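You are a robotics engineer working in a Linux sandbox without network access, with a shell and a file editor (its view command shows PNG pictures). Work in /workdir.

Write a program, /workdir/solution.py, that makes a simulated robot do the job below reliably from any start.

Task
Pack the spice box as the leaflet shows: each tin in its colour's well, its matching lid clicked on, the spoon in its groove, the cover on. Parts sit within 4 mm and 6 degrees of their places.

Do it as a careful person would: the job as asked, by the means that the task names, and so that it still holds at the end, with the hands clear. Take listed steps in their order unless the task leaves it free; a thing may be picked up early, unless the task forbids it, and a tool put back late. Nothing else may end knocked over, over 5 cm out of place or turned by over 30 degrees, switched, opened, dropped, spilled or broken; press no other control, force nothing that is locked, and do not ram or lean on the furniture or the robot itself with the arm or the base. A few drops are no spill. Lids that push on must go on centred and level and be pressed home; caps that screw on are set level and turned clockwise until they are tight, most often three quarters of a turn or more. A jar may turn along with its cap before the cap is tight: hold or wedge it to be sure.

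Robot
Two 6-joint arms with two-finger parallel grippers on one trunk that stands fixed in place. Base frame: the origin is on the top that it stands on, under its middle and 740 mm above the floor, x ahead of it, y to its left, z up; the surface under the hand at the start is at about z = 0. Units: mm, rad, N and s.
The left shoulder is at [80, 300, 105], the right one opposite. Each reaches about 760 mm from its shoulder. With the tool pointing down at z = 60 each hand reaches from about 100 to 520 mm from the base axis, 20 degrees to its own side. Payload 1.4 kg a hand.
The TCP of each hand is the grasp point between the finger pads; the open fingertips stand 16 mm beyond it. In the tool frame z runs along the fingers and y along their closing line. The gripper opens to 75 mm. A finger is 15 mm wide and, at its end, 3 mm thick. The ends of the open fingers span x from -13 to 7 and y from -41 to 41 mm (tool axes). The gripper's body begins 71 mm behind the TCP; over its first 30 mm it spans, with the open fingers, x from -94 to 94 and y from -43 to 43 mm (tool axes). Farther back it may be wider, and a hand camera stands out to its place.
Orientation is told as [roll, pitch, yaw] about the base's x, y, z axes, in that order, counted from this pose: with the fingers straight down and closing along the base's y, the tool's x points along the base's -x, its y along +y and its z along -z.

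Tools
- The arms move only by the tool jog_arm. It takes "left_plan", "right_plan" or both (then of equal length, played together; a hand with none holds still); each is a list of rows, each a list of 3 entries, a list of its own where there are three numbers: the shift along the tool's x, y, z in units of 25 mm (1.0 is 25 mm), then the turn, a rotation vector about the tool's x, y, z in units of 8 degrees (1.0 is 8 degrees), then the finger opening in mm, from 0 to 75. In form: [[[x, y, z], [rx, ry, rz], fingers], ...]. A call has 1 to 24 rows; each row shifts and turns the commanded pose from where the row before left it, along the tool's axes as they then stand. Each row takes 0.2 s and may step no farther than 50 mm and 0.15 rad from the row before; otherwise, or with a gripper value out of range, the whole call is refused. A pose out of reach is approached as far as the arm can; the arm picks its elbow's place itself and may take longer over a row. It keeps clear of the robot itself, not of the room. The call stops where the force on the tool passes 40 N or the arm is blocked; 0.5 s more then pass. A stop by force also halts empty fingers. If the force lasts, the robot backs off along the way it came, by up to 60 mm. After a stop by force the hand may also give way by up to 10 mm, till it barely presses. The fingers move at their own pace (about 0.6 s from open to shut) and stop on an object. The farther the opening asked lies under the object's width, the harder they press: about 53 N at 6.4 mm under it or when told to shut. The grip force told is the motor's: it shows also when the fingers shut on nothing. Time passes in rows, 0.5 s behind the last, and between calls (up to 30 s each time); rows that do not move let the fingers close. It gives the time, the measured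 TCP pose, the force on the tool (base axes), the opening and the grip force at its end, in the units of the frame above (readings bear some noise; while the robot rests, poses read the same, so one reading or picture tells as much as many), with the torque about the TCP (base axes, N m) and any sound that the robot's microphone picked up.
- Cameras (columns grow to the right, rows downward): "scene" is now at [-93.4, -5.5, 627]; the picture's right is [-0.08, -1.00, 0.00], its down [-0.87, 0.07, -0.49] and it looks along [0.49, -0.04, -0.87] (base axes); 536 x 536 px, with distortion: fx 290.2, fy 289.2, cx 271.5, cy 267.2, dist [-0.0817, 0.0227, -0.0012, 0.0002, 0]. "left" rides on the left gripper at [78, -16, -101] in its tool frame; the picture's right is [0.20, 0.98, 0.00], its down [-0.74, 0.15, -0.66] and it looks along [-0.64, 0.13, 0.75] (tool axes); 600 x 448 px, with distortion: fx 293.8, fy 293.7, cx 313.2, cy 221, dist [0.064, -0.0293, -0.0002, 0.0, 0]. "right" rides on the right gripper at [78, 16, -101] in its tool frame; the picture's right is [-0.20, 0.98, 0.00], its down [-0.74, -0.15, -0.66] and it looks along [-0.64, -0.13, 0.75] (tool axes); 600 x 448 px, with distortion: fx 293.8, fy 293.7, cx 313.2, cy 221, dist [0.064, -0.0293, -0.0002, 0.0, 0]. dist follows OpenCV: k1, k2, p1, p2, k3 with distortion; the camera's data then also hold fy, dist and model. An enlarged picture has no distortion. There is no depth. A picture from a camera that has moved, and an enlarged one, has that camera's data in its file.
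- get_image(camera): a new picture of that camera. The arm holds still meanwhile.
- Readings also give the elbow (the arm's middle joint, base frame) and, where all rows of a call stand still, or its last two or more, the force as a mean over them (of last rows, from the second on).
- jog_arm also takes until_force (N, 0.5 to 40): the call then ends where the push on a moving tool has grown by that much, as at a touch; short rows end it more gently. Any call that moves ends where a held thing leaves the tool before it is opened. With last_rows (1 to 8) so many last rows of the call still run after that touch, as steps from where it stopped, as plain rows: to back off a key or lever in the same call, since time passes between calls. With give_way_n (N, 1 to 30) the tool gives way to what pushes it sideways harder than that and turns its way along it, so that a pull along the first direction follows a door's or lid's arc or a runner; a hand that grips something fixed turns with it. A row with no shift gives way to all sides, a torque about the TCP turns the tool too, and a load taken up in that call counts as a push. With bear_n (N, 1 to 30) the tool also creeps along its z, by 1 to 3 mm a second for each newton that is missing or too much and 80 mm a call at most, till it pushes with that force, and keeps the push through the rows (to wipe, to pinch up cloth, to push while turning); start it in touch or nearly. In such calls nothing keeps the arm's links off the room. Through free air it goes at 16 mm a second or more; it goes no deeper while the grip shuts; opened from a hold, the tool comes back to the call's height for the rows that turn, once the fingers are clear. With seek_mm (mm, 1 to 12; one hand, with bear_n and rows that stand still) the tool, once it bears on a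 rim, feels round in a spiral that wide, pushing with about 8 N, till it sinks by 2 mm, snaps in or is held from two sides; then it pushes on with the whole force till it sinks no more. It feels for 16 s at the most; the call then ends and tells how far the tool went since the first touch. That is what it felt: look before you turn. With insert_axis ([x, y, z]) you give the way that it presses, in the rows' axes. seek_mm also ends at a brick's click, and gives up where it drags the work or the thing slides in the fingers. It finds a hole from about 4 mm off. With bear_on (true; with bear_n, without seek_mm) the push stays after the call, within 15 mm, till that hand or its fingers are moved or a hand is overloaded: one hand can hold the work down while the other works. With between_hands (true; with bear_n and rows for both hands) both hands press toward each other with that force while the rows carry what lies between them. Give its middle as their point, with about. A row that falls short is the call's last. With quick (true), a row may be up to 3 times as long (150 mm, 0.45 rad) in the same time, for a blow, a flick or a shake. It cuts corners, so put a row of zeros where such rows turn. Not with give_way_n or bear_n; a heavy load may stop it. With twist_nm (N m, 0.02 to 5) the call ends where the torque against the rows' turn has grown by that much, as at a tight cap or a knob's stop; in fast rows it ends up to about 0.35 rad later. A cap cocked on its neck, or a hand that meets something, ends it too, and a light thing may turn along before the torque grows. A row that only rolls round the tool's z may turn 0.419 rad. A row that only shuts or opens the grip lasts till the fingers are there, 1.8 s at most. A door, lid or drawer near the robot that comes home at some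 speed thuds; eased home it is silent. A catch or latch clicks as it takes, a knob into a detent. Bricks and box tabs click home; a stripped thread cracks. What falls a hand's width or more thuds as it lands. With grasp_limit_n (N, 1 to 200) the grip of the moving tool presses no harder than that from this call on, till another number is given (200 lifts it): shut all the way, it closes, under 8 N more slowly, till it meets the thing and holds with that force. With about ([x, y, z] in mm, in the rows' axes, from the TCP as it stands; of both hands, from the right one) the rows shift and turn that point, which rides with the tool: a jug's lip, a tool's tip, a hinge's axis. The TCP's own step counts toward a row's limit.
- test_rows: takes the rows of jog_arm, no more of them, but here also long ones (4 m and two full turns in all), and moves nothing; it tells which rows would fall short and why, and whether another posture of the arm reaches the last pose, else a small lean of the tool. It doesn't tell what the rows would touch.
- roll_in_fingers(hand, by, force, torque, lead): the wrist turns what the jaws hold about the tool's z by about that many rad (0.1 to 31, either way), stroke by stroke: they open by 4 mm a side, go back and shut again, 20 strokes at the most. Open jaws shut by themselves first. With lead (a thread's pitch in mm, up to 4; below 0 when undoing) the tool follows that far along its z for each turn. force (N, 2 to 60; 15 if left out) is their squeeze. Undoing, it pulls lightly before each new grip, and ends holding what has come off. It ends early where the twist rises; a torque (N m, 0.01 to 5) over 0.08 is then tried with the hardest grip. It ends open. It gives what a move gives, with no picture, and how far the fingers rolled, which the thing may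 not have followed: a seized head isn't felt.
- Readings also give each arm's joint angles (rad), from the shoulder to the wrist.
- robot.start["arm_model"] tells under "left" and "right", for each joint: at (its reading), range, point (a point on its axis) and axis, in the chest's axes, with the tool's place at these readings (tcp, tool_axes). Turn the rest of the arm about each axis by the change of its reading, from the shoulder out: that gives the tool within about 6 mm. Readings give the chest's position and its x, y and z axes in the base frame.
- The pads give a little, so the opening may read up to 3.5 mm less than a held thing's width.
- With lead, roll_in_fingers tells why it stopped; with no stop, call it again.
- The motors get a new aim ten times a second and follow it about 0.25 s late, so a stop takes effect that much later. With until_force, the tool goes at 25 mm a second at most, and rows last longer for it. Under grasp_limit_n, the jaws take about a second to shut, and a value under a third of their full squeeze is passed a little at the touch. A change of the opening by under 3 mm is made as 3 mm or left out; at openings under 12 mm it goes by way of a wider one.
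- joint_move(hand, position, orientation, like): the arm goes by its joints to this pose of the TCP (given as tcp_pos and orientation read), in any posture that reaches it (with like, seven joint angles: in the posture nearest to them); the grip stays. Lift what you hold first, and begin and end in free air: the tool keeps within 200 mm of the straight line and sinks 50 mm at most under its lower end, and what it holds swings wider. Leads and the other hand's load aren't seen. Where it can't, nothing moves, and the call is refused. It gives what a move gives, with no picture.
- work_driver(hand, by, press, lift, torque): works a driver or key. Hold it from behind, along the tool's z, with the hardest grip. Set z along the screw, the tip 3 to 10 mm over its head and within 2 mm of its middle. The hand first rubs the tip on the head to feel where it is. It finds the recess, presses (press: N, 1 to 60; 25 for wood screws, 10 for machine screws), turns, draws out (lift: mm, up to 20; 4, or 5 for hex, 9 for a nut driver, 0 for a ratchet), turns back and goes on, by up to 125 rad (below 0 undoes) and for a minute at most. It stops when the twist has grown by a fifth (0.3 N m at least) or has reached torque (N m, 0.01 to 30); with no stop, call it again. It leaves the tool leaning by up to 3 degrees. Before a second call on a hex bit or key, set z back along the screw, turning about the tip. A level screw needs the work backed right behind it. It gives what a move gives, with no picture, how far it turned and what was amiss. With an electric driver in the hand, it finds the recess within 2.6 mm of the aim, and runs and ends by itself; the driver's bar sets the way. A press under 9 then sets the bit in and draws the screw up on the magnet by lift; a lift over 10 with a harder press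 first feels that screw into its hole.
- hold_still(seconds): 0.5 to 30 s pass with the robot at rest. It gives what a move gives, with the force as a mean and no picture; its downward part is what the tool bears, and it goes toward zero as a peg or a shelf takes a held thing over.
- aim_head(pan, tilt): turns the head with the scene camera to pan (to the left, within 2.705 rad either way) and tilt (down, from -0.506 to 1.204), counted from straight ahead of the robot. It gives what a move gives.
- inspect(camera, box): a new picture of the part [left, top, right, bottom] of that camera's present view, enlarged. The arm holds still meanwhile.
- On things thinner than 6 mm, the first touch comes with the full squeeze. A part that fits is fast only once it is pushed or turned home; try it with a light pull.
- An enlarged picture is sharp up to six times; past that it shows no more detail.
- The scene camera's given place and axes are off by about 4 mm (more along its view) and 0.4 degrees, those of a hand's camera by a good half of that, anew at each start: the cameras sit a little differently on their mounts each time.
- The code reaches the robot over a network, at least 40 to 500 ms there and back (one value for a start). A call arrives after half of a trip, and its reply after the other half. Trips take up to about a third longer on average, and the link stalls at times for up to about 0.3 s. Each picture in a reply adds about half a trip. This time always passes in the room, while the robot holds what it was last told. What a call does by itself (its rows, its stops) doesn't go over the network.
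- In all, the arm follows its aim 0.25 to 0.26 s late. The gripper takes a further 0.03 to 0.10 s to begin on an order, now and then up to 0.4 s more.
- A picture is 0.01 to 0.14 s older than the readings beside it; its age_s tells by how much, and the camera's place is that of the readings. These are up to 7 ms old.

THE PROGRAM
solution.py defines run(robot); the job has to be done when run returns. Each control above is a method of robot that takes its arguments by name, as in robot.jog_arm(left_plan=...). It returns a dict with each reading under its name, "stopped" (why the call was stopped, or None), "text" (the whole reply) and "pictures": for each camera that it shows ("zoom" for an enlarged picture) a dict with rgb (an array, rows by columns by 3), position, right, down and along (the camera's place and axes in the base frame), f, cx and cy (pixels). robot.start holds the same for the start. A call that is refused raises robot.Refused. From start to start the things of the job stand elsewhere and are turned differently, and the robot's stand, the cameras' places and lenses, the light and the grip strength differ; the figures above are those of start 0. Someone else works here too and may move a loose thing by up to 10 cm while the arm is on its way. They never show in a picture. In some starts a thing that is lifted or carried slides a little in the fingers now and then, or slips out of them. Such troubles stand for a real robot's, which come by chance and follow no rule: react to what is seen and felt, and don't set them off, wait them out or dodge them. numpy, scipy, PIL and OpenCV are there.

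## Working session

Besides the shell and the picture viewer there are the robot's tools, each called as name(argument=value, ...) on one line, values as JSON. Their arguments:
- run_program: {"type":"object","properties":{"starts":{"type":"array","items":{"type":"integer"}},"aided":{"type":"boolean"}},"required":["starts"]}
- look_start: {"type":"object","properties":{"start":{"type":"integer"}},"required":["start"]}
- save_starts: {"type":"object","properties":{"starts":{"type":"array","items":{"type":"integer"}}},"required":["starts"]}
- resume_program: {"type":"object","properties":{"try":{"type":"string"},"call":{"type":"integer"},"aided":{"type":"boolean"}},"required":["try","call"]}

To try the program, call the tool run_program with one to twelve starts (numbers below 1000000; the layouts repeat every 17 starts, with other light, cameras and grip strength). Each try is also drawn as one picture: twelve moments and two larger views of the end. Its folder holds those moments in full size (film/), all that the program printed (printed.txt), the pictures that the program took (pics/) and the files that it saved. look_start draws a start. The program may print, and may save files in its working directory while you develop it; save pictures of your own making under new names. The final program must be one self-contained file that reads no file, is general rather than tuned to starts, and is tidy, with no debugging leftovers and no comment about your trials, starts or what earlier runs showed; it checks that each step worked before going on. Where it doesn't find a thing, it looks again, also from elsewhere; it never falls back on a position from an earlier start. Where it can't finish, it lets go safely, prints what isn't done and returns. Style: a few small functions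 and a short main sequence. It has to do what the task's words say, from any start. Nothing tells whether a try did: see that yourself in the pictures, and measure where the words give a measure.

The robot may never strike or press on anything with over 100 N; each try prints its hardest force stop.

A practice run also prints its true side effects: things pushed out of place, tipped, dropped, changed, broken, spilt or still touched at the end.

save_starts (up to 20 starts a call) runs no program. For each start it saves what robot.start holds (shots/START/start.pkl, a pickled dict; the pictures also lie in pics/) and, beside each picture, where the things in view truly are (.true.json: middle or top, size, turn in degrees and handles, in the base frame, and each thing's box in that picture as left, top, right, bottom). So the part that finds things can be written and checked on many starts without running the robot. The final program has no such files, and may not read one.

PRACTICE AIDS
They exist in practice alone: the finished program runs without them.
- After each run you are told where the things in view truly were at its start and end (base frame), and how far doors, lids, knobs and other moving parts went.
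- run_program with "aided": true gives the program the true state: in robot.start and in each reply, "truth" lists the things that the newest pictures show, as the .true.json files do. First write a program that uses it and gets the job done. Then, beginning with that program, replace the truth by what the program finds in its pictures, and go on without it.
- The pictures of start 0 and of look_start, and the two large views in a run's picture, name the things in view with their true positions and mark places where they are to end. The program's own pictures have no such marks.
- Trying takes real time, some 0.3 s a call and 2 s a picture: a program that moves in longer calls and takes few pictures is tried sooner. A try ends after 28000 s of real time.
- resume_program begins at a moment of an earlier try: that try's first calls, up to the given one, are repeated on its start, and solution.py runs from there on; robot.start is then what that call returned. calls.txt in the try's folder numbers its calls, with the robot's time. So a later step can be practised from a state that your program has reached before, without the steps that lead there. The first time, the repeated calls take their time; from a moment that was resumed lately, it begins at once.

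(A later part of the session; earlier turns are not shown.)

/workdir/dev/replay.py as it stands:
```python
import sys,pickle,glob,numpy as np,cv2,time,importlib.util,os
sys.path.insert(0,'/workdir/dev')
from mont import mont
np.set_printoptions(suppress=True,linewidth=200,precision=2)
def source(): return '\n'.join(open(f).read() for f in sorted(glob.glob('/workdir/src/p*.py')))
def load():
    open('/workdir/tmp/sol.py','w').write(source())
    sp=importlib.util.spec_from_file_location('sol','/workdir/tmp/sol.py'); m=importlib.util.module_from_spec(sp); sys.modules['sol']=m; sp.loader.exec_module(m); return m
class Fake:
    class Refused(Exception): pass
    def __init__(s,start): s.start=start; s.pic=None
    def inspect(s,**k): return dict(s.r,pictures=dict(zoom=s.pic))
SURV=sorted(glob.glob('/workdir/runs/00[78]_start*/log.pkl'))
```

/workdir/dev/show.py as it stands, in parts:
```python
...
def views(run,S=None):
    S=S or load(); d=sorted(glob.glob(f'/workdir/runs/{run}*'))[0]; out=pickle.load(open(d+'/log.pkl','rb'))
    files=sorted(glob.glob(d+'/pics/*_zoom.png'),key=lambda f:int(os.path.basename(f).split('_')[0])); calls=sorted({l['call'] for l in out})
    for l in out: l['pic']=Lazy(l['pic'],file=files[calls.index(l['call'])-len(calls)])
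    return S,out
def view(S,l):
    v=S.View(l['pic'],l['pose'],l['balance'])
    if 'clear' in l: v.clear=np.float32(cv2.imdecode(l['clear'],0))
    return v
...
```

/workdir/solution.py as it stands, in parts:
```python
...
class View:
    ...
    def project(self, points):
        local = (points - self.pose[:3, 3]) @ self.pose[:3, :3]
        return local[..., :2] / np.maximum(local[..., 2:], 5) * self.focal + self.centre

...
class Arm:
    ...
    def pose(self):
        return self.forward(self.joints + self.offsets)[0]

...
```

View /workdir/runs/031_start136/film.png

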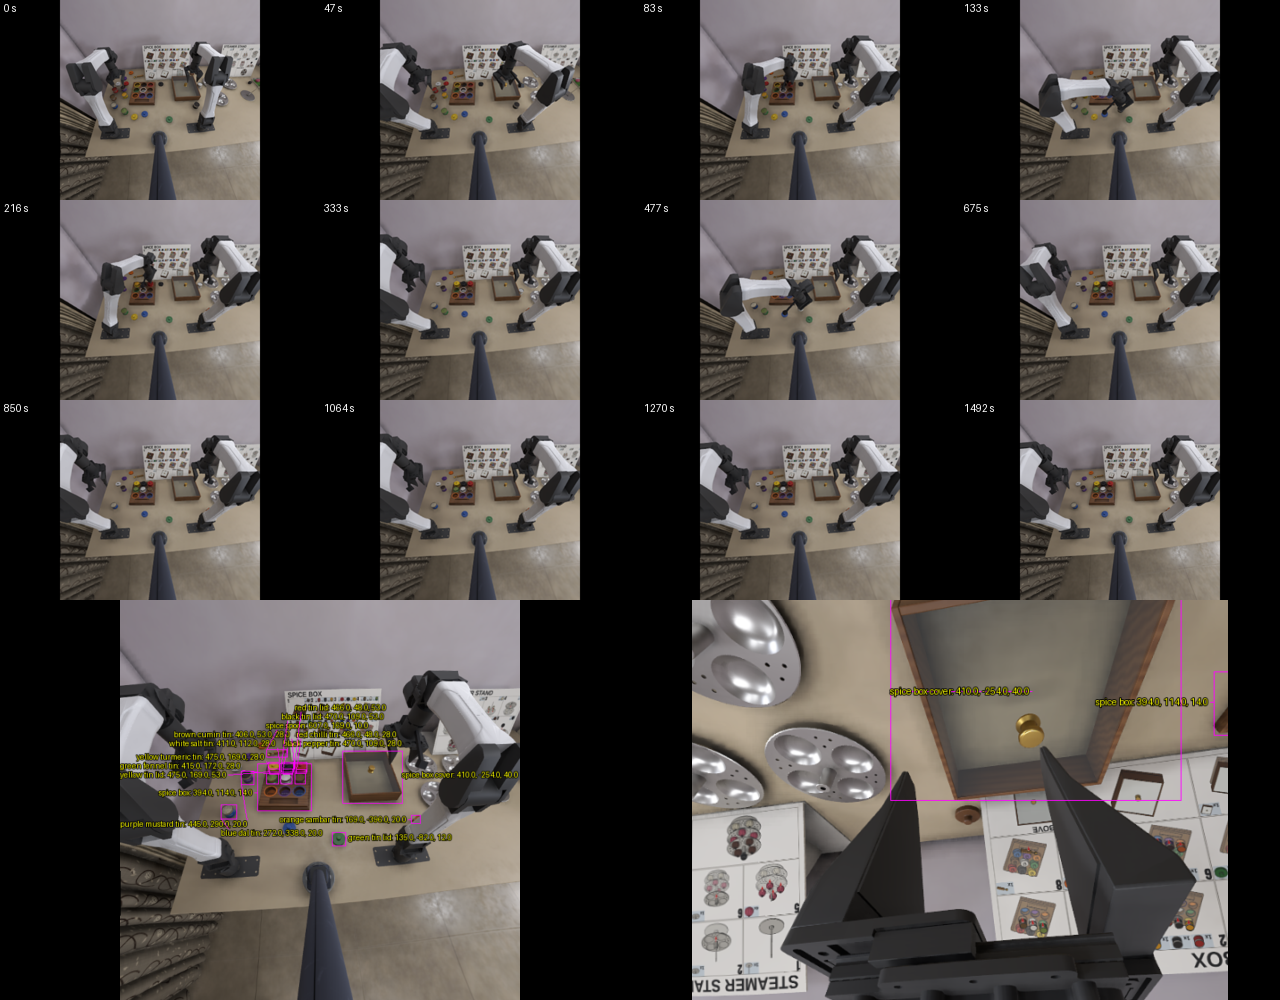

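```bash
cd /workdir && grep -h " box \[" runs/03[01]*/out.txt | cut -c1-200; grep -v test_rows runs/031_start136/out.txt | grep -m2 " spot " | cut -c1-900; ls runs/031_start130 runs/031_start137; python dev/show.py 031_start136 125 126 127 143 144 146
```

```text
  61.5 #41 box [385.5 105.9  -4.4] 1.21 [-0.1  0.7  0.7  1.5 -1.   0.1] [ 0.1  0.6 -0.3  1.4 -1.1  2.6]
 210.0 #108   let_go yaw -30 lean 15 roll -1 in box [-0.2 -1.6 -0.6] F [-1.8, 0.8, 1.1]
 237.8 #128   let_go yaw 60 lean 18 roll -2 in box [-266.7 -100.5   -6.1] F [-1.0, -1.7, 11.0]
 265.8 #152   let_go yaw -45 lean 19 roll 0 in box [0.4 1.1 0.2] F [1.0, -1.1, 3.4]
 288.9 #176   let_go yaw -51 lean 21 roll -0 in box [-0.1 -0.2  0.2] F [1.7, 1.0, 1.6]
 315.9 #202   let_go yaw -30 lean 22 roll -0 in box [ 1.5 -0.7 -2.2] F [0.9, -0.1, 5.1]
 343.3 #227   let_go yaw -30 lean 30 roll -1 in box [ 0.8 -2.8 -0.6] F [1.4, 0.5, 4.3]
 371.4 #254   let_go yaw -15 lean 21 roll -0 in box [ 1.   0.6 -1.6] F [1.0, -0.3, 4.6]
 395.1 #277   let_go yaw -32 lean 20 roll -1 in box [-0.7 -0.4 -0.3] F [-0.4, -0.1, 0.5]
 429.7 #299   let_go yaw 62 lean 19 roll 2 in box [-205.5  -99.7   -5.5] F [-1.6, -1.5, 7.4]
 458.2 #325   let_go yaw -39 lean 20 roll 0 in box [0.8 1.1 0.8] F [-0.2, 0.1, 1.9]
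 481.6 #349   let_go yaw 5 lean 19 roll 1 in box [-0.4 -0.5 -0.3] F [-0.9, 0.3, 0.0]
 506.6 #369   let_go yaw 62 lean 19 roll 0 in box [-205.8  -40.5  -38.5] F [0.1, -2.0, 10.6]
 536.0 #394   let_go yaw -41 lean 20 roll -1 in box [ 1.1  0.1 -1.4] F [0.2, 0.2, 5.2]
 563.0 #419   let_go yaw -31 lean 19 roll 0 in box [ 0.4 -1.5 -0.3] F [-1.3, 0.0, 1.7]
 590.5 #444   let_go yaw -17 lean 19 roll 0 in box [ 0.9 -1.  -1.3] F [-0.5, 0.6, 4.1]
 617.2 #469   let_go yaw -33 lean 21 roll 0 in box [ 0.3 -0.2  0.1] F [-0.3, 1.5, 1.4]
 641.8 #495   let_go yaw -37 lean 19 roll -0 in box [0.9 2.2 0.1] F [0.1, -0.5, 2.3]
 672.4 #517   let_go yaw 63 lean 21 roll 1 in box [-143.7 -161.2   -6.6] F [-0.3, -3.0, 7.6]
 701.0 #543   let_go yaw -42 lean 20 roll 1 in box [ 0.  -0.3 -0.7] F [0.4, 0.7, 0.9]
 725.4 #569   let_go yaw -42 lean 21 roll -1 in box [ 0.4 -1.1 -0.7] F [-0.3, 0.9, 4.3]
 759.1 #598   let_go yaw -36 lean 30 roll -0 in box [-0.  -2.7 -1.1] F [-1.6, 0.7, 4.9]
 789.3 #625   let_go yaw -27 lean 24 roll -0 in box [ 0.7 -2.5 -1.8] F [-0.1, 0.0, 5.7]
 811.5 #647   let_go yaw -89 lean 35 roll -0 in box [ 0.3 -1.   0.6] F [-0.7, -0.4, -0.1]
 835.9 #667   let_go yaw 11 lean 20 roll -0 in box [-129.9 -263.5  -16.4] F [-2.0, -1.0, 6.9]
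 866.2 #693   let_go yaw -68 lean 20 roll 0 in box [ 0.1 -0.3  1.1] F [0.7, 0.7, -3.5]
  58.4 #41 box [417.7 105.1  -2. ] 0.88 [ 1.1  1.1 -1.4 -0.4  3.4  3.1] [-0.5  1.3 -1.5 -0.5 -1.4  0.9]
 108.1 #62   let_go yaw -24 lean 20 roll 0 in box [ 0.5 -0.2  0.2] F [1.4, -0.6, 2.2]
 131.5 #82   let_go yaw 60 lean 21 roll -1 in box [-297.  -100.    -3.7] F [-0.8, -2.4, 12.0]
 157.5 #106   let_go yaw -54 lean 20 roll 0 in box [-0.4  0.8 -0.5] F [-3.4, 1.3, -0.9]
 182.2 #133   let_go yaw -57 lean 19 roll -1 in box [ 0.8  1.3 -0.3] F [0.4, -0.7, 1.2]
 303.6 #209   let_go yaw -58 lean 13 roll -0 in box [-278.2  -38.6  -44. ] F [-0.1, 0.3, 9.8]
 329.0 #237   let_go yaw -27 lean 21 roll 0 in box [ 0.8 -0.9 -0.6] F [2.1, -1.3, 2.1]
 354.1 #263   let_go yaw -26 lean 30 roll 0 in box [ 1.1 -0.5 -0.6] F [-0.3, -0.4, 2.8]
 377.6 #290   let_go yaw -17 lean 21 roll 0 in box [ 1.8  2.  -1. ] F [-2.5, 0.4, -0.2]
 401.6 #315   let_go yaw -29 lean 19 roll 0 in box [ 0.9 -0.2  0.2] F [-0.4, 0.3, 0.6]
 427.5 #336   let_go yaw 65 lean 21 roll -0 in box [-219.4 -105.    -2.6] F [-1.0, -3.8, 13.4]
 453.9 #362   let_go yaw -27 lean 20 roll 1 in box [-0.4  0.3  1. ] F [-2.1, 0.6, 2.3]
 475.1 #386   let_go yaw -18 lean 19 roll 1 in box [-0.   0.2 -0.3] F [0.6, 0.3, 1.0]
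 500.1 #407   let_go yaw 60 lean 20 roll 1 in box [-222.   -45.6  -39.4] F [-1.7, -2.0, 13.4]
 528.8 #433   let_go yaw -37 lean 21 roll -0 in box [ 0.  -1.8 -1.1] F [-0.1, -0.2, 4.0]
 552.9 #457   let_go yaw -28 lean 21 roll 0 in box [ 1.9  1.2 -0.3] F [0.8, 0.0, 1.5]
 577.4 #483   let_go yaw -19 lean 20 roll 0 in box [ 0.9 -0.  -0.9] F [-0.9, 0.6, 3.2]
 601.4 #508   let_go yaw -17 lean 20 roll 0 in box [ 1.   0.9 -0.6] F [0.1, -1.9, 0.7]
 623.2 #532   let_go yaw -37 lean 19 roll -1 in box [ 0.1 -0.2  0.3] F [-0.5, 0.4, 0.4]
 680.5 #644   let_go yaw 57 lean -10 roll 1 in box [-161.1 -160.8   -1.3] F [1.5, 2.8, 13.0]
 706.3 #668   let_go yaw -30 lean 20 roll 0 in box [ 0.7 -0.1 -0.6] F [1.0, -0.9, 0.3]
 728.4 #693   let_go yaw -41 lean 20 roll -0 in box [ 0.  -2.  -0.2] F [-0.2, 0.2, 3.7]
 756.5 #721   let_go yaw -28 lean 25 roll 0 in box [ 0.6  0.3 -0.5] F [0.7, -0.3, 2.6]
 781.6 #740   let_go yaw -68 lean 43 roll 0 in box [-174.2 -167.5  -41.2] F [-1.0, 1.8, 4.8]
 803.2 #764   let_go yaw -14 lean 20 roll 1 in box [ 1.7  0.5 -0.4] F [-1.2, 1.0, 4.8]
 827.4 #787   let_go yaw -89 lean 39 roll -0 in box [ 0.4 -1.5  0.4] F [-0.1, 1.1, 2.0]
 850.0 #807   let_go yaw 11 lean 20 roll 1 in box [-142.  -260.4  -12.9] F [-4.4, 0.2, 9.6]
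 879.7 #835   let_go yaw -69 lean 26 roll 0 in box [ 0.  -2.2  0.6] F [-1.4, 0.1, -4.3]
  67.4 #41 box [390.7 111.3  -4.1] 3.50 [ 0.   1.1 -0.1  1.4  0.1  0.6] [ 0.3  0.9 -0.4  1.3 -0.2  3.5]
 120.9 #62   let_go yaw -40 lean 20 roll -1 in box [-0.1 -0.8 -0.1] F [2.2, -0.2, 1.8]
 150.6 #82   let_go yaw 54 lean 18 roll -2 in box [-219.9 -162.5   -8.2] F [-1.1, -1.4, 11.3]
 183.5 #107   let_go yaw -58 lean 19 roll 1 in box [ 0.  -0.8 -0.5] F [-0.2, -0.5, 2.1]
 210.9 #131   let_go yaw -51 lean 19 roll -1 in box [-0.4  2.1 -0.6] F [-2.4, -0.3, -0.6]
 240.0 #156   let_go yaw -23 lean 21 roll -0 in box [ 1.7 -0.5 -0.9] F [-0.5, -0.2, 2.9]
 266.6 #180   let_go yaw -28 lean 20 roll -1 in box [ 2.3 -0.  -1.3] F [0.8, -0.5, 3.8]
 295.3 #206   let_go yaw -13 lean 23 roll -0 in box [ 0.7 -0.4 -0.9] F [0.2, -0.5, 3.1]
 323.4 #231   let_go yaw -24 lean 20 roll -0 in box [0.9 1.3 0.3] F [0.2, 1.2, 1.0]
 352.1 #251   let_go yaw 55 lean 19 roll 0 in box [-156.9 -159.4   -6.1] F [-1.7, -1.1, 6.5]
 386.2 #278   let_go yaw -41 lean 20 roll -0 in box [-1.6  0.4  0.7] F [0.2, -0.7, 0.9]
 415.5 #305   let_go yaw -16 lean 20 roll -0 in box [ 0.4 -0.4 -0. ] F [-1.3, 1.4, 2.2]
 441.8 #325   let_go yaw 55 lean 19 roll -0 in box [-159.6 -100.7  -39.8] F [-0.9, -1.5, 10.7]
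 474.3 #351   let_go yaw -33 lean 20 roll -0 in box [-0.7 -2.6 -1.3] F [0.1, 0.9, 5.5]
 505.0 #376   let_go yaw -28 lean 20 roll -1 in box [-0.2 -0.7 -0.2] F [0.1, -0.4, 2.9]
 537.1 #404   let_go yaw -25 lean 20 roll 0 in box [ 1.1 -1.6 -1.5] F [-1.0, -0.1, 4.6]
 565.9 #427   let_go yaw -30 lean 20 roll -1 in box [1.4 1.2 0.3] F [-0.9, 0.3, 2.5]
 593.1 #451   let_go yaw -35 lean 19 roll -0 in box [-0.5 -1.4  0.2] F [-0.6, 0.4, -0.2]
 627.0 #477   let_go yaw 55 lean 20 roll 1 in box [-161.  -238.    -7.4] F [-1.1, -2.2, 10.1]
 659.0 #502   let_go yaw -40 lean 19 roll 1 in box [ 1.3  1.3 -0.1] F [0.2, 0.5, -0.9]
 690.4 #531   let_go yaw -50 lean 21 roll -1 in box [-0.6 -1.1 -0.3] F [0.0, 0.6, 6.1]
 721.9 #558   let_go yaw -41 lean 21 roll -1 in box [ 0.9 -0.9 -0.1] F [1.1, -0.6, 0.0]
 749.3 #577   let_go yaw -65 lean 47 roll 0 in box [-151.8 -169.   -41. ] F [-0.9, 1.4, 4.6]
 777.8 #602   let_go yaw -26 lean 19 roll 0 in box [ 0.8 -0.8 -1.2] F [-0.7, 0.6, 2.0]
 805.2 #626   let_go yaw -88 lean 36 roll -0 in box [0.  0.3 0.4] F [1.2, 0.1, 0.0]
 832.7 #646   let_go yaw 15 lean 20 roll -0 in box [-147.9 -262.3  -17.5] F [-3.6, -0.4, 8.8]
 865.4 #671   let_go yaw -67 lean 20 roll 0 in box [2.2 0.9 0.6] F [-0.7, 0.6, -4.8]
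  68.8 #41 box [397.7 112.3  -0.5] 5.33 [ 0.9  0.5 -0.9  0.1  2.1 -1.7] [ 0.8  0.4 -1.3 -0.7  1.  -0.4]
 123.3 #62   let_go yaw -30 lean 20 roll -1 in box [-0.4 -0.9  0.1] F [2.8, -0.9, 2.0]
 153.2 #83   let_go yaw 66 lean 20 roll -0 in box [-284.6  -94.    -6.9] F [-0.7, -1.1, 7.3]
 188.8 #110   let_go yaw -53 lean 20 roll 0 in box [ 0.1  1.1 -0.8] F [-0.3, -0.6, 1.4]
 217.7 #137   let_go yaw -50 lean 20 roll -1 in box [-0.1  0.4 -0.8] F [-1.9, 0.7, -0.9]
 248.0 #163   let_go yaw -24 lean 20 roll -0 in box [ 0.4 -2.3 -1.7] F [0.7, -0.4, 2.2]
 278.7 #190   let_go yaw -19 lean 19 roll -1 in box [ 0.8 -1.8 -1.5] F [0.4, 0.9, 4.0]
 306.9 #214   let_go yaw -9 lean 20 roll 0 in box [ 0.8  0.1 -0.9] F [2.6, -1.2, 1.6]
 334.9 #237   let_go yaw -21 lean 20 roll -1 in box [-0.7 -0.8 -0.5] F [1.4, 0.6, 3.3]
 366.1 #257   let_go yaw 65 lean 21 roll -0 in box [-225.3  -92.6   -5.6] F [-1.4, -2.4, 10.3]
 397.9 #281   let_go yaw -33 lean 20 roll -0 in box [-0.3 -0.1  1.4] F [-0.5, -1.3, 3.2]
 426.0 #306   let_go yaw -30 lean 19 roll -0 in box [ 0.2 -0.4 -0.2] F [-1.3, 0.6, 1.4]
 453.5 #326   let_go yaw 65 lean 20 roll 0 in box [-224.7  -31.5  -41.9] F [-0.1, -2.2, 9.7]
 489.4 #353   let_go yaw -35 lean 20 roll 0 in box [ 0.8  0.4 -1.5] F [-0.5, -0.1, -0.7]
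 519.9 #379   let_go yaw -28 lean 20 roll 0 in box [ 0.3 -2.  -0.5] F [-0.2, 0.6, 0.5]
 553.1 #404   let_go yaw -23 lean 20 roll 0 in box [ 0.4 -1.  -0.8] F [0.9, 0.3, 4.0]
 583.1 #429   let_go yaw -33 lean 21 roll 1 in box [-1.   0.   0.1] F [-0.7, -0.5, 3.9]
 612.6 #454   let_go yaw -38 lean 19 roll -1 in box [-1.  -1.7 -0.1] F [0.9, 0.7, 1.5]
 646.9 #476   let_go yaw 65 lean 20 roll 0 in box [-165.7 -153.4   -7.4] F [-0.3, -1.8, 12.7]
 678.2 #500   let_go yaw -28 lean 21 roll 1 in box [ 2.1  1.2 -0.8] F [0.0, -0.6, 0.8]
 705.4 #525   let_go yaw -43 lean 21 roll -0 in box [ 2.1  0.4 -0.7] F [-1.5, 0.7, 2.5]
 731.4 #544   let_go yaw -64 lean 43 roll 0 in box [-161.1 -102.5  -40.5] F [-0.8, -0.1, 4.0]
 760.7 #571   let_go yaw -36 lean 21 roll 0 in box [ 0.5 -0.7 -1. ] F [0.4, -1.5, 3.1]
 789.9 #591   let_go yaw -62 lean 47 roll -1 in box [-160.7 -163.3  -41.4] F [-0.2, 0.5, 3.5]
 818.6 #616   let_go yaw -24 lean 20 roll 1 in box [ 0.1 -0.2 -0.4] F [0.8, 0.4, 4.4]
 846.9 #641   let_go yaw -86 lean 34 roll 0 in box [1.2 0.3 0.4] F [0.2, 1.0, 0.5]
 874.6 #661   let_go yaw 15 lean 20 roll 0 in box [-162.3 -258.   -14.4] F [-3.4, -1.0, 8.1]
 907.1 #685   let_go yaw -65 lean 20 roll 1 in box [ 0.3 -1.2  0.9] F [-0.6, 0.2, -1.5]
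  61.8 #41 box [398.6 106.8  -2.2] 1.23 [ 2.5  0.5 -0.2  1.5  3.8 -0.5] [-1.1  0.8 -0.8  3.8 -1.3  1.9]
 113.8 #63   let_go yaw -24 lean 20 roll -0 in box [-0.3 -0.1 -0.8] F [0.0, 0.3, 1.6]
 140.7 #83   let_go yaw 65 lean 19 roll -1 in box [-281.4 -180.8   -7.6] F [-1.7, -3.6, 11.8]
 170.6 #107   let_go yaw -56 lean 20 roll 0 in box [-0.7 -0.4 -0.7] F [-0.4, 1.0, -0.7]
 195.0 #131   let_go yaw -51 lean 19 roll -1 in box [ 1.   1.7 -0.3] F [-0.1, -0.9, 2.1]
 224.4 #159   let_go yaw -25 lean 21 roll -0 in box [ 0.5 -2.2 -1.4] F [-1.7, 1.2, 0.3]
 250.7 #185   let_go yaw -28 lean 24 roll -0 in box [ 0.5 -1.7 -2.1] F [0.9, -0.5, 3.3]
 277.3 #211   let_go yaw -15 lean 22 roll -0 in box [ 1.2  1.1 -1.5] F [-0.2, 0.0, 2.7]
 301.6 #234   let_go yaw -29 lean 19 roll -0 in box [-1.   0.7  0.4] F [0.8, -0.7, 2.1]
 327.9 #254   let_go yaw 53 lean 21 roll -1 in box [-221.2 -181.9   -5.4] F [-1.3, -3.0, 12.9]
 356.6 #279   let_go yaw -32 lean 19 roll 0 in box [-1.2  0.7  0.5] F [-1.7, 0.3, -0.1]
 380.9 #305   let_go yaw -16 lean 19 roll 0 in box [-0.1  0.6 -0. ] F [0.4, 0.8, 2.0]
 407.6 #326   let_go yaw 60 lean 19 roll -0 in box [-220.5 -123.5  -39.8] F [-1.2, -2.9, 12.7]
 438.4 #351   let_go yaw -39 lean 20 roll -0 in box [-0.6 -0.4 -0.4] F [1.1, -0.8, 3.2]
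 464.4 #375   let_go yaw -31 lean 21 roll 0 in box [1.  0.2 0.1] F [-0.5, -0.2, 3.0]
 492.3 #400   let_go yaw -15 lean 21 roll 0 in box [ 0.7  1.6 -0.8] F [-0.8, 0.2, 2.1]
 521.2 #419   let_go yaw -145 lean -9 roll -0 in box [-161.8 -139.5   -5.7] F [-0.5, -0.7, 6.8]
 547.2 #443   let_go yaw -26 lean 19 roll 1 in box [-0.5  0.4  0.4] F [-0.6, 1.0, 1.4]
 570.9 #467   let_go yaw -34 lean 19 roll -0 in box [-0.6 -0.7 -0.6] F [-0.3, -0.2, 1.7]
 596.0 #487   let_go yaw 53 lean 20 roll -0 in box [-160.  -263.9   -8. ] F [-0.7, -3.8, 12.1]
 625.5 #511   let_go yaw -35 lean 19 roll 0 in box [-0.1  0.1 -0.4] F [0.0, 0.2, 1.6]
 651.0 #538   let_go yaw -42 lean 21 roll -0 in box [-0.2 -0.1 -0.3] F [1.3, -0.1, 1.7]
 680.0 #562   let_go yaw -34 lean 31 roll -0 in box [ 0.  -0.  -0.7] F [-0.2, 0.0, 0.9]
 706.7 #586   let_go yaw -29 lean 26 roll -1 in box [ 1.3  0.6 -1.1] F [-0.6, 0.2, 2.9]
 730.5 #609   let_go yaw -90 lean 37 roll -0 in box [ 0.1 -0.6  0.3] F [-1.0, -0.5, 1.0]
 755.2 #629   let_go yaw 11 lean 20 roll 0 in box [-119.7 -262.1  -16.2] F [-4.4, 0.1, 8.3]
 787.7 #657   let_go yaw -69 lean 20 roll 0 in box [ 0.6 -0.6  0.9] F [-0.2, 0.1, -1.4]
  61.5 #41 box [378.1 104.   -2.3] 2.91 [0.8 0.7 0.5 3.9 1.3 0.5] [ 0.2  1.2 -1.1  4.4  0.1  1.1]
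 110.7 #58   let_go yaw -30 lean 19 roll -1 in box [-0.9 -1.1  0. ] F [-0.3, 0.1, 1.6]
 137.3 #78   let_go yaw 65 lean 19 roll -2 in box [-263.2 -133.7   -5.8] F [-1.3, -2.6, 13.7]
 165.8 #102   let_go yaw -50 lean 20 roll 0 in box [-1.8 -0.3 -0.8] F [1.5, -0.8, 2.0]
 187.9 #126   let_go yaw -56 lean 20 roll -2 in box [ 0.1  0.5 -0.4] F [-2.6, 0.1, -1.9]
 216.6 #154   let_go yaw -25 lean 20 roll -1 in box [ 1.3  0.8 -1. ] F [0.4, 0.3, 3.0]
 289.0 #219   let_go yaw -62 lean 17 roll -0 in box [-265.3 -130.2  -42.5] F [0.2, 1.8, 9.0]
 311.8 #243   let_go yaw -24 lean 21 roll -1 in box [ 0.6 -0.8 -2.4] F [-2.9, 0.1, 0.4]
 339.3 #272   let_go yaw -23 lean 23 roll -0 in box [-0.3 -1.1 -1.4] F [0.5, -0.2, 4.4]
 363.3 #295   let_go yaw -31 lean 21 roll 0 in box [-0.3  0.7  0.7] F [-1.4, 0.4, 0.0]
 393.8 #316   let_go yaw 62 lean 20 roll 2 in box [-202.9 -132.9   -4.1] F [-2.1, -1.7, 15.3]
 421.9 #340   let_go yaw -46 lean 20 roll -0 in box [-1.4 -0.1  2.1] F [0.1, 0.0, -0.9]
 442.4 #360   let_go yaw 1 lean 18 roll 1 in box [-0.4 -0.3  0.3] F [-0.8, 0.3, 0.8]
 469.6 #381   let_go yaw 64 lean 30 roll 1 in box [-201.5  -70.9  -37.6] F [-2.2, -2.9, 10.0]
 499.7 #406   let_go yaw -39 lean 20 roll -1 in box [ 0.2 -0.6 -1.3] F [0.6, 0.6, 2.7]
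 524.5 #430   let_go yaw -26 lean 20 roll -0 in box [-0.2 -1.7  0.1] F [0.2, 0.2, 3.0]
 549.9 #454   let_go yaw -30 lean 19 roll -1 in box [ 0.5 -2.4 -0.7] F [-0.3, 0.0, 3.7]
 575.9 #479   let_go yaw -20 lean 22 roll -0 in box [ 0.  -1.1  0.9] F [0.6, 0.2, 0.5]
 599.0 #503   let_go yaw -34 lean 20 roll -1 in box [-1.1 -1.   0.3] F [0.0, 0.7, 1.5]
 732.9 #598   let_go yaw 63 lean 16 roll 1 in box [-143.4 -177.3   -5.5] F [-0.6, -1.2, 12.2]
 759.9 #622   let_go yaw -21 lean 20 roll 1 in box [ 1.  -0.3 -0.5] F [-1.8, 1.1, 2.8]
 784.1 #647   let_go yaw -45 lean 20 roll -1 in box [ 0.4 -2.2 -0.4] F [0.2, -0.1, 4.7]
 809.4 #666   let_go yaw -65 lean 43 roll -1 in box [-138.  -102.7  -39.6] F [-1.2, 1.1, 4.0]
 834.3 #693   let_go yaw -40 lean 20 roll -0 in box [ 1.  -0.2 -0.8] F [-0.2, -0.1, 3.8]
 858.1 #712   let_go yaw -65 lean 42 roll -1 in box [-138.6 -200.6  -40.7] F [-1.0, 1.2, 5.1]
 885.1 #740   let_go yaw -23 lean 20 roll -0 in box [ 1.9 -1.6 -1.6] F [-0.9, 0.9, 7.6]
 910.4 #766   let_go yaw -91 lean 37 roll 1 in box [-0.  -0.4  0.2] F [-0.2, 0.4, 1.6]
 933.5 #786   let_go yaw 13 lean 20 roll -0 in box [-129.9 -258.2  -15.2] F [-4.2, -2.4, 9.5]
 962.9 #811   let_go yaw -68 lean 21 roll 0 in box [1.1 1.  1.4] F [-1.1, 0.7, -2.5]
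  72.7 #41 box [397.1 100.4  -1.2] -6.73 [ 1.6  0.6 -0.7  0.6 -0.1 -3.2] [-0.9  1.4 -2.   4.1 -0.2 -4.1]
 128.0 #60   let_go yaw -30 lean 19 roll -1 in box [-0.2 -0.3 -0.3] F [2.2, -1.4, 3.0]
 161.5 #81   let_go yaw 63 lean 21 roll 0 in box [-254.1 -182.1   -5.9] F [-1.0, -4.0, 16.0]
 197.5 #105   let_go yaw -59 lean 20 roll -0 in box [-0.9  0.8 -1. ] F [-2.5, 0.7, -2.0]
 232.6 #132   let_go yaw -64 lean 19 roll -2 in box [-0.9  0.3 -0.9] F [1.1, -0.5, 0.1]
 269.0 #160   let_go yaw -32 lean 21 roll 0 in box [ 1.2  0.2 -1.7] F [-0.3, -1.2, 2.7]
 300.9 #185   let_go yaw -26 lean 29 roll -0 in box [ 1.1  0.6 -0.7] F [-0.4, 0.1, 2.0]
 332.3 #209   let_go yaw -21 lean 23 roll 0 in box [ 0.  -2.5 -0.5] F [0.3, -0.1, 3.2]
 362.6 #232   let_go yaw -38 lean 19 roll -1 in box [1.2 2.6 0. ] F [-0.1, -1.0, 1.0]
 395.2 #252   let_go yaw 65 lean 20 roll -1 in box [-193.9 -178.    -3.8] F [-1.5, -1.9, 13.2]
 433.1 #279   let_go yaw -40 lean 19 roll -0 in box [-1.   0.   1.7] F [0.8, 0.2, 1.2]
 462.4 #303   let_go yaw -4 lean 19 roll 1 in box [-0.2 -1.8 -0.4] F [-0.2, 0.9, 1.6]
 495.0 #324   let_go yaw 63 lean 21 roll -1 in box [-197.9 -122.5  -36.6] F [-1.0, -3.1, 10.5]
 532.0 #349   let_go yaw -35 lean 20 roll 0 in box [ 1.7  1.5 -0.4] F [0.0, -0.4, 1.6]
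 568.7 #377   let_go yaw -28 lean 21 roll -1 in box [ 0.3 -2.5 -0.2] F [-0.9, -0.1, 1.8]
 608.5 #403   let_go yaw -16 lean 20 roll 0 in box [ 1.   0.3 -0.8] F [-0.6, -0.9, 3.8]
 643.2 #428   let_go yaw -46 lean 20 roll -0 in box [-0.1 -1.2 -0.2] F [-0.3, 0.9, 1.6]
 674.1 #452   let_go yaw -49 lean 19 roll -0 in box [-0.6 -1.1 -0.4] F [-1.0, 1.4, -0.4]
 706.3 #472   let_go yaw 64 lean 20 roll -0 in box [-134.9 -241.9   -6.6] F [-0.6, -3.2, 14.3]
 741.3 #496   let_go yaw -6 lean 20 roll 2 in box [ 0.1 -0.4 -1.1] F [-0.4, 1.0, 1.4]
 776.8 #524   let_go yaw -47 lean 21 roll -1 in box [ 0.  -2.1 -0.7] F [-0.3, 0.1, 5.0]
 814.6 #550   let_go yaw -41 lean 31 roll -1 in box [-0.2 -2.6 -1.1] F [-1.0, 0.6, 4.8]
 851.3 #575   let_go yaw -28 lean 30 roll -0 in box [ 0.4 -0.3 -1.1] F [-1.1, 0.6, 3.9]
 882.9 #600   let_go yaw -97 lean 39 roll 1 in box [-0.1 -0.4 -0.7] F [0.2, -0.7, 1.0]
 909.4 #624   let_go yaw -97 lean 36 roll 0 in box [0.8 2.4 0.3] F [-1.3, 0.0, 1.2]
 939.2 #650   let_go yaw -94 lean 37 roll 0 in box [0.2 0.7 0.2] F [-1.0, 0.2, -0.3]
 969.0 #670   let_go yaw 6 lean 20 roll -0 in box [-143.8 -249.2  -13. ] F [-5.9, -0.8, 11.0]
1004.0 #694   let_go yaw -65 lean 20 roll 1 in box [0.3 0.8 0.6] F [-0.9, 1.3, -3.4]
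  58.6 #41 box [387.6 131.   -2.7] 0.74 [-1.5  0.4  0.4  1.5  1.4  1.9] [ 1.6  1.6 -2.2 -1.5 -1.4 -3.1]
 106.9 #60   let_go yaw -25 lean 19 roll -0 in box [ 0.4  0.9 -0.8] F [-1.1, 0.6, 2.2]
 130.7 #80   let_go yaw 63 lean 20 roll -0 in box [-265.8 -127.2   -4.7] F [0.0, -2.7, 11.9]
 156.6 #104   let_go yaw -55 lean 20 roll 0 in box [ 0.5  2.4 -0.6] F [-0.7, -0.1, 1.2]
 177.6 #128   let_go yaw -61 lean 20 roll -2 in box [-0.8  1.4 -0.7] F [-0.9, 0.1, -0.7]
 204.1 #156   let_go yaw -28 lean 22 roll -0 in box [ 1.1 -0.6 -1.5] F [1.0, -0.2, 4.4]
 228.9 #183   let_go yaw -23 lean 24 roll -0 in box [ 1.6  1.  -1.4] F [-0.1, 0.0, 3.4]
 251.8 #208   let_go yaw -13 lean 21 roll 0 in box [ 0.5  0.9 -1.4] F [0.4, -0.6, 3.6]
 274.7 #233   let_go yaw -36 lean 20 roll -1 in box [-0.1 -0.6 -0.2] F [0.8, -0.6, 2.6]
 299.6 #253   let_go yaw 62 lean 20 roll -1 in box [-206.4 -125.2   -3. ] F [-2.6, -2.3, 11.1]
 325.4 #277   let_go yaw -30 lean 19 roll 0 in box [-0.4  0.5  2. ] F [-0.8, 0.0, 1.1]
 347.4 #304   let_go yaw 4 lean 19 roll 0 in box [-0.2  1.9 -0. ] F [-1.2, 0.2, -0.5]
 373.9 #326   let_go yaw 65 lean 31 roll 0 in box [-203.5  -83.8  -36.4] F [-0.5, -3.4, 12.1]
 420.7 #371   let_go yaw -24 lean 20 roll -0 in box [ 1.5  0.1 -1.1] F [0.1, 0.6, 3.7]
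 445.4 #396   let_go yaw -29 lean 17 roll 0 in box [ 0.3 -1.7 -0.1] F [-1.5, 0.6, 1.4]
 470.9 #421   let_go yaw -17 lean 20 roll 0 in box [ 1.  -0.8 -0.9] F [-0.1, -0.2, 4.0]
 494.5 #444   let_go yaw -22 lean 21 roll 1 in box [-0.  -0.3  0.3] F [0.5, -0.6, 3.1]
 614.8 #523   let_go yaw -28 lean 17 roll -3 in box [ 0.   0.2 -0.6] F [0.8, -0.4, 1.2]
 639.7 #544   let_go yaw 60 lean 22 roll 1 in box [-144.1 -206.4   -4.2] F [0.1, -3.9, 12.6]
 667.0 #568   let_go yaw 5 lean 20 roll 1 in box [-0.1  1.5 -0.1] F [1.4, -1.2, 1.1]
 689.8 #593   let_go yaw -36 lean 20 roll -1 in box [-0.3 -2.2 -0.6] F [0.0, 0.3, 3.3]
 715.5 #618   let_go yaw -28 lean 20 roll 0 in box [ 0.7 -0.1 -0.7] F [1.3, -0.3, 2.6]
 737.3 #636   let_go yaw -68 lean 42 roll -0 in box [-144.1 -194.7  -41.1] F [0.9, 1.8, 3.4]
 760.5 #660   let_go yaw -16 lean 20 roll -0 in box [ 1.4  1.9 -0.3] F [0.2, -0.3, 3.2]
 782.5 #683   let_go yaw -90 lean 36 roll 1 in box [1.4 1.6 0.4] F [-0.3, -0.5, 0.0]
 900.1 #758   let_go yaw 12 lean 20 roll -0 in box [-150.5 -248.8  -10.6] F [-4.1, -2.7, 12.3]
 927.7 #783   let_go yaw -70 lean 20 roll 1 in box [ 1.7 -0.5  0.9] F [0.3, -1.2, -1.8]
  59.8 #41 box [379.9  98.1  -6.8] -6.74 [3.1 1.  0.4 0.4 1.2 2. ] [-1.8 -0.3  2.2  3.9 -0.1  0.9]
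  85.5 #62   let_go yaw -34 lean 20 roll -1 in box [ 1.3  1.2 -0.3] F [-0.2, -0.1, 2.1]
 118.6 #83   let_go yaw 65 lean 21 roll -0 in box [-239.4 -154.7  -12. ] F [0.2, -2.3, 7.0]
 152.7 #107   let_go yaw -64 lean 20 roll 0 in box [-0.5 -0.5  0.2] F [-0.2, 0.2, -0.5]
 183.9 #131   let_go yaw -62 lean 20 roll -2 in box [ 0.2  2.1 -0.2] F [-1.6, -0.7, -0.1]
 217.7 #159   let_go yaw -34 lean 20 roll -1 in box [-0.2 -2.5 -0.5] F [0.8, -0.4, 0.2]
 246.9 #183   let_go yaw -26 lean 24 roll -1 in box [ 0.9  0.1 -0.9] F [-0.5, 1.4, 1.5]
 280.4 #211   let_go yaw -12 lean 20 roll -1 in box [ 0.4  1.  -1. ] F [1.3, -0.1, 3.4]
 311.7 #237   let_go yaw -38 lean 20 roll -1 in box [-0.9 -1.1  0.5] F [0.6, -0.9, 1.8]
 457.0 #305   let_go yaw 59 lean 6 roll 2 in box [-181.8 -157.6   -7. ] F [0.2, 0.5, 10.8]
 492.9 #331   let_go yaw -5 lean 19 roll 1 in box [0.4 0.1 0.9] F [-0.2, -0.2, 2.2]
 520.1 #355   let_go yaw -6 lean 19 roll 1 in box [-0.4 -0.2  0. ] F [-0.6, 0.3, -0.7]
  59.3 #41 box [401.7  88.   -2.4] -11.49 [ 3.7  0.6 -0.5 -3.2  0.6  3.3] [-2.9  0.6 -0.3  4.1  0.6 -2. ]
  88.6 #66   let_go yaw -29 lean 19 roll -1 in box [-0.   0.5  0. ] F [1.5, -1.0, 1.4]
 121.3 #86   let_go yaw 68 lean 19 roll -1 in box [-258.3 -126.3   -7.8] F [-0.1, -1.4, 9.0]
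 157.3 #112   let_go yaw -70 lean 20 roll -0 in box [-0.8  0.2 -0. ] F [0.4, 0.0, -0.2]
 191.5 #139   let_go yaw -60 lean 20 roll -1 in box [ 0.6 -0.9 -0.7] F [-1.5, 0.7, -0.2]
 222.4 #164   let_go yaw -30 lean 21 roll -0 in box [ 0.8  1.2 -0.9] F [0.4, -0.5, -1.4]
 254.4 #190   let_go yaw -28 lean 24 roll -0 in box [ 0.7  0.9 -1.4] F [-1.3, -0.2, 1.8]
 286.4 #219   let_go yaw -16 lean 20 roll -0 in box [ 0.7 -1.6 -1.5] F [-1.5, 0.2, 2.6]
 314.5 #242   let_go yaw -44 lean 19 roll -0 in box [0.3 1.5 0.3] F [-0.8, 0.4, -1.5]
 345.2 #262   let_go yaw 66 lean 18 roll -1 in box [-192.6 -143.8   -5.8] F [-1.8, -2.3, 9.1]
 376.9 #286   let_go yaw -52 lean 20 roll -0 in box [-1.2 -0.7 -0.2] F [-2.0, 0.4, -2.2]
 525.5 #374   let_go yaw -8 lean 20 roll 1 in box [ 1.  -0.1 -0.7] F [-1.1, 0.1, 1.4]
 664.8 #442   let_go yaw 59 lean 16 roll 1 in box [-198.8  -90.2  -38. ] F [-2.1, -1.2, 11.3]
 701.0 #471   let_go yaw -41 lean 20 roll 0 in box [ 0.1  0.2 -0.3] F [-2.1, 0.6, 0.1]
 732.2 #496   let_go yaw -30 lean 20 roll -0 in box [0.9 1.3 0.5] F [-0.1, -1.5, 0.9]
 764.7 #522   let_go yaw -15 lean 20 roll 1 in box [ 1.2  1.1 -0.6] F [-0.4, -0.6, 1.4]
 793.8 #545   let_go yaw -33 lean 22 roll 0 in box [0.2 0.4 0. ] F [0.3, 0.5, 1.4]
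 821.8 #569   let_go yaw -54 lean 20 roll -0 in box [ 0.8 -0.8 -0.3] F [0.2, 0.3, 0.7]
 860.5 #591   let_go yaw 68 lean 19 roll 2 in box [-143.2 -188.7   -8.1] F [-1.0, -1.6, 8.2]
 896.8 #618   let_go yaw -1 lean 20 roll 1 in box [ 0.1 -0.5 -0.5] F [0.7, 0.5, 0.4]
 925.8 #643   let_go yaw -41 lean 20 roll -0 in box [1.3 1.  0.2] F [0.0, -1.0, 2.0]
 953.1 #661   let_go yaw -69 lean 42 roll -0 in box [-128.7 -150.6  -40.3] F [-0.2, 0.8, 4.0]
 982.2 #686   let_go yaw -31 lean 20 roll 0 in box [ 0.2 -1.2  0. ] F [0.9, -0.4, 1.9]
1018.7 #714   let_go yaw -21 lean 30 roll -0 in box [ 2.2  1.4 -0.4] F [-1.7, 0.4, 2.7]
1048.0 #738   let_go yaw -102 lean 38 roll -1 in box [ 0.4 -0.6  0.1] F [1.1, 0.1, 2.6]
1076.2 #758   let_go yaw -2 lean 20 roll 0 in box [-112.9 -254.2  -14.5] F [-2.8, 1.4, 5.7]
1110.6 #784   let_go yaw -72 lean 19 roll 2 in box [1.1 1.1 1. ] F [0.9, -0.3, -2.2]
  59.8 #41    spot cover[379, -271, -8]
  59.8 #41    spot red tin[432, 349, -10] black tin[198, -320, -6] yellow tin[363, 256, -10] red lid[519, 264, -12] black lid[474, -63, -16] yellow lid[164, 170, -6] brown tin[350, 352, -9] white tin[396, -409, -9] green tin[209, 242, -4] brown lid[592, -409, -15] white lid[523, 337, -12] green lid[113, -91, -6] blue tin[267, 328, -3] purple tin[441, 275, -11] orange tin[135, -394, -10] blue lid[180, 91, -8] purple lid[596, 288, -14] orange lid[675, 224, -16] spoon[604, 143, -18]
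runs/031_start130:
out.txt
pics
printed.txt
solution.py

runs/031_start137:
out.txt
pics
printed.txt
solution.py
```

View /workdir/tmp/a.png

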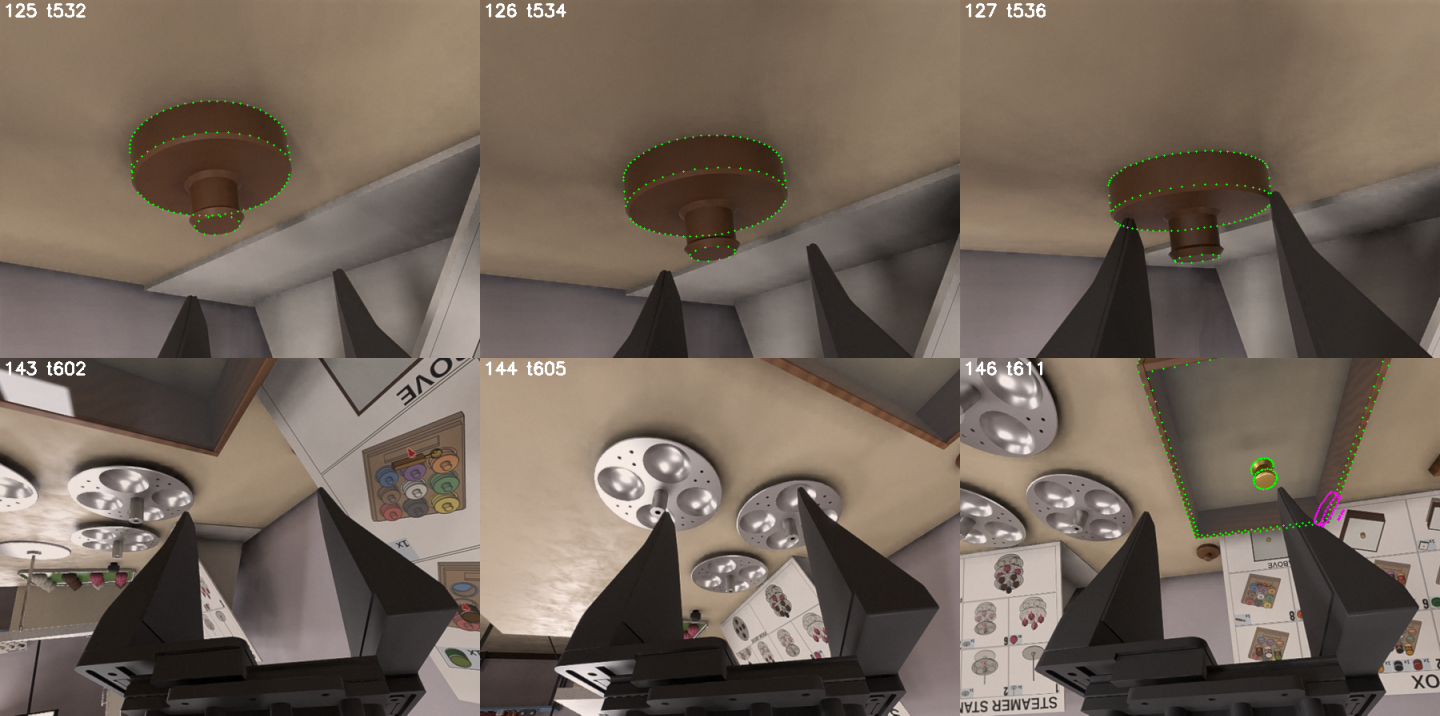

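```bash
cd /workdir; for s in 130 131 132 133 134 135 137 139; do echo $s $(stat -c %y runs/031_start$s/out.txt | cut -c12-19) $(tail -1 runs/031_start$s/out.txt | cut -c1-60) "|" $(cat runs/031_start$s/printed.txt | tail -2| cut -c1-100); done; stat -c %y runs/031_start13{6,8}/out.txt runs/031_start13{0,6,8,9}/solution.py | cut -c12-19
grep -v test_rows runs/031_start138/out.txt | awk '/advance brown lid/{f=1} f' | grep -v "move . travel\|move . tour\|fit support" | cut -c1-170 | head -18
cat > tmp/q.py <<'E'
import sys; sys.path.insert(0,'/workdir/dev')
from show import *
S,L=views('031_start136')
def ground(i,u,v,z):
    V=view(S,L[i]); r=V.pose[:3,:3]@np.r_[(np.array([u,v])-V.centre)/V.focal,1]; p=V.pose[:3,3]; return p+r*(z-p[2])/r[2],np.linalg.norm(r*(z-p[2])/r[2]),p
print(ground(146,309,241,-2)); print(ground(144,598,130,-4)); print('leaflet corner',ground(146,325,222,-10),ground(143,318,62,-10))
for i in (15,16,18,143,144,146):
    V=view(S,L[i]); print(i,V.project(np.array([[602,-405,-4.]])))
E
python tmp/q.py; python dev/show.py 031_start136 14 15 16 18
```

```text
130 11:51:37 72.9 #40 move r travel [ 300. -310. 200.] err [ 1.3 |
131 11:51:37 71.4 #40 move r travel [ 300. -310. 200.] err [ 2.8 |
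132 11:51:47 61.3 #40 move r travel [ 300. -310. 200.] err [-0.5 |
133 11:51:44 61.6 #40 move r travel [ 300. -310. 200.] err [ 1.2 |
134 12:03:10 57.8 #41 spot cover[383, -221, -3] |
135 11:51:55 66.4 #40 move r travel [ 300. -310. 200.] err [-0.6 |
137 11:52:07 57.6 #40 move r travel [ 300. -310. 200.] err [ 0.1 |
139 11:51:57 72.8 #40 move r travel [ 300. -310. 200.] err [ 0.2 |
12:50:11
12:41:44
11:49:45
11:49:45
11:50:28
11:50:10
 529.4 #378 == advance brown lid [ 581.8 -405.    -8.4]
 533.8 #380   pick right brown lid [ 577.2 -411.5   18.6] yaw 55 lean 36 roll -0
 538.2 #382       fit look_at brown lid v127 0.07/7 sc-0.00 d [ 3.4 11.6  4.5] [ 0.4 -1.   0. ] at [ 585.2 -393.4   -3.9]
 538.2 #383    spot brown lidNone
 538.2 #383 TROUBLE the brown lid is not where it was
 538.2 #383 == advance brown lid None
 538.2 #383   SEARCH brown lid
 612.4 #425    spot cover[382, -256, -2]
 612.4 #425    spot brown lid[512, -443, -10] white lid[534, 360, -2] green lid[194, -153, -3] blue tin[295, 384, -4] purple tin[446, 252, -6] orange tin[163, -350, -2] b
 612.4 #425    anywhere brown lid mid [ 507.5 -441.3    4.7] axis [ 0.  -0.1  1. ] tilt 6 views 129-147
 612.4 #426   pick right brown lid [ 504.  -442.3   25.6] yaw -17 lean 16 roll 5
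 645.7 #428       fit look_at brown lid v148 0.94/96 sc0.91 d [ 0.5 -0.7 -1.1] [-5.4 -1.6  2.5] at [ 507.7 -441.2   -4.3]
 647.6 #429       move r pick [ 503.6 -443.9   49.6] err [ 2.  -0.4 -0.6] [ 0.   0.4 -0.1] F [1.4, -0.6, -0.5] w 39.80
 647.6 #430       fit look_at brown lid v149 0.96/98 sc0.92 d [ 0.3 -0.6  0.8] [-0.1 -0.2 -1. ] at [ 508.1 -441.8   -3.5]
 649.4 #431       move r pick [ 504.4 -442.2   25.4] err [3.2 2.4 3.2] [-0.2  0.   0.2] F [1.4, -0.4, 0.5] w 39.80
 649.4 #432       fit look_at brown lid v150 0.92/86 sc0.78 d [ 1.3  2.1 -0.1] [-0.3 -0.  -0.5] at [ 509.3 -439.7   -3.6]
 650.9 #433       move r pick [ 505.6 -439.9   25.3] err [ 1.7 -1.5  2.8] [-0.1 -0.3 -0.3] F [-0.8, -0.5, 0.2] w 39.80
 653.6 #435       move r pick [ 507.8 -442.2   55.1] err [ 3.1 -0.2  6.9] [-0.2 -0.5  0.1] F [1.3, -1.0, -0.6] w 14.00
(array([ 598.49, -372.52,   -2.  ]), np.float64(495.2154160586321), array([ 201.33, -293.34,  283.01]))
(array([ 598.82, -387.4 ,   -4.  ]), np.float64(424.575351921932), array([ 262.41, -314.19,  244.47]))
leaflet corner (array([ 566.03, -339.38,  -10.  ]), np.float64(470.0898495326869), array([ 201.33, -293.34,  283.01])) (array([ 537.45, -360.45,  -10.  ]), np.float64(259.7882079298992), array([ 441.83, -209.04,  178.21]))
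15 [[-4638.18 -1430.46]]
16 [[125.21 261.26]]
18 [[637.05 169.29]]
143 [[358.16 120.68]]
144 [[583.08 144.6 ]]
146 [[290.46 244.16]]
```

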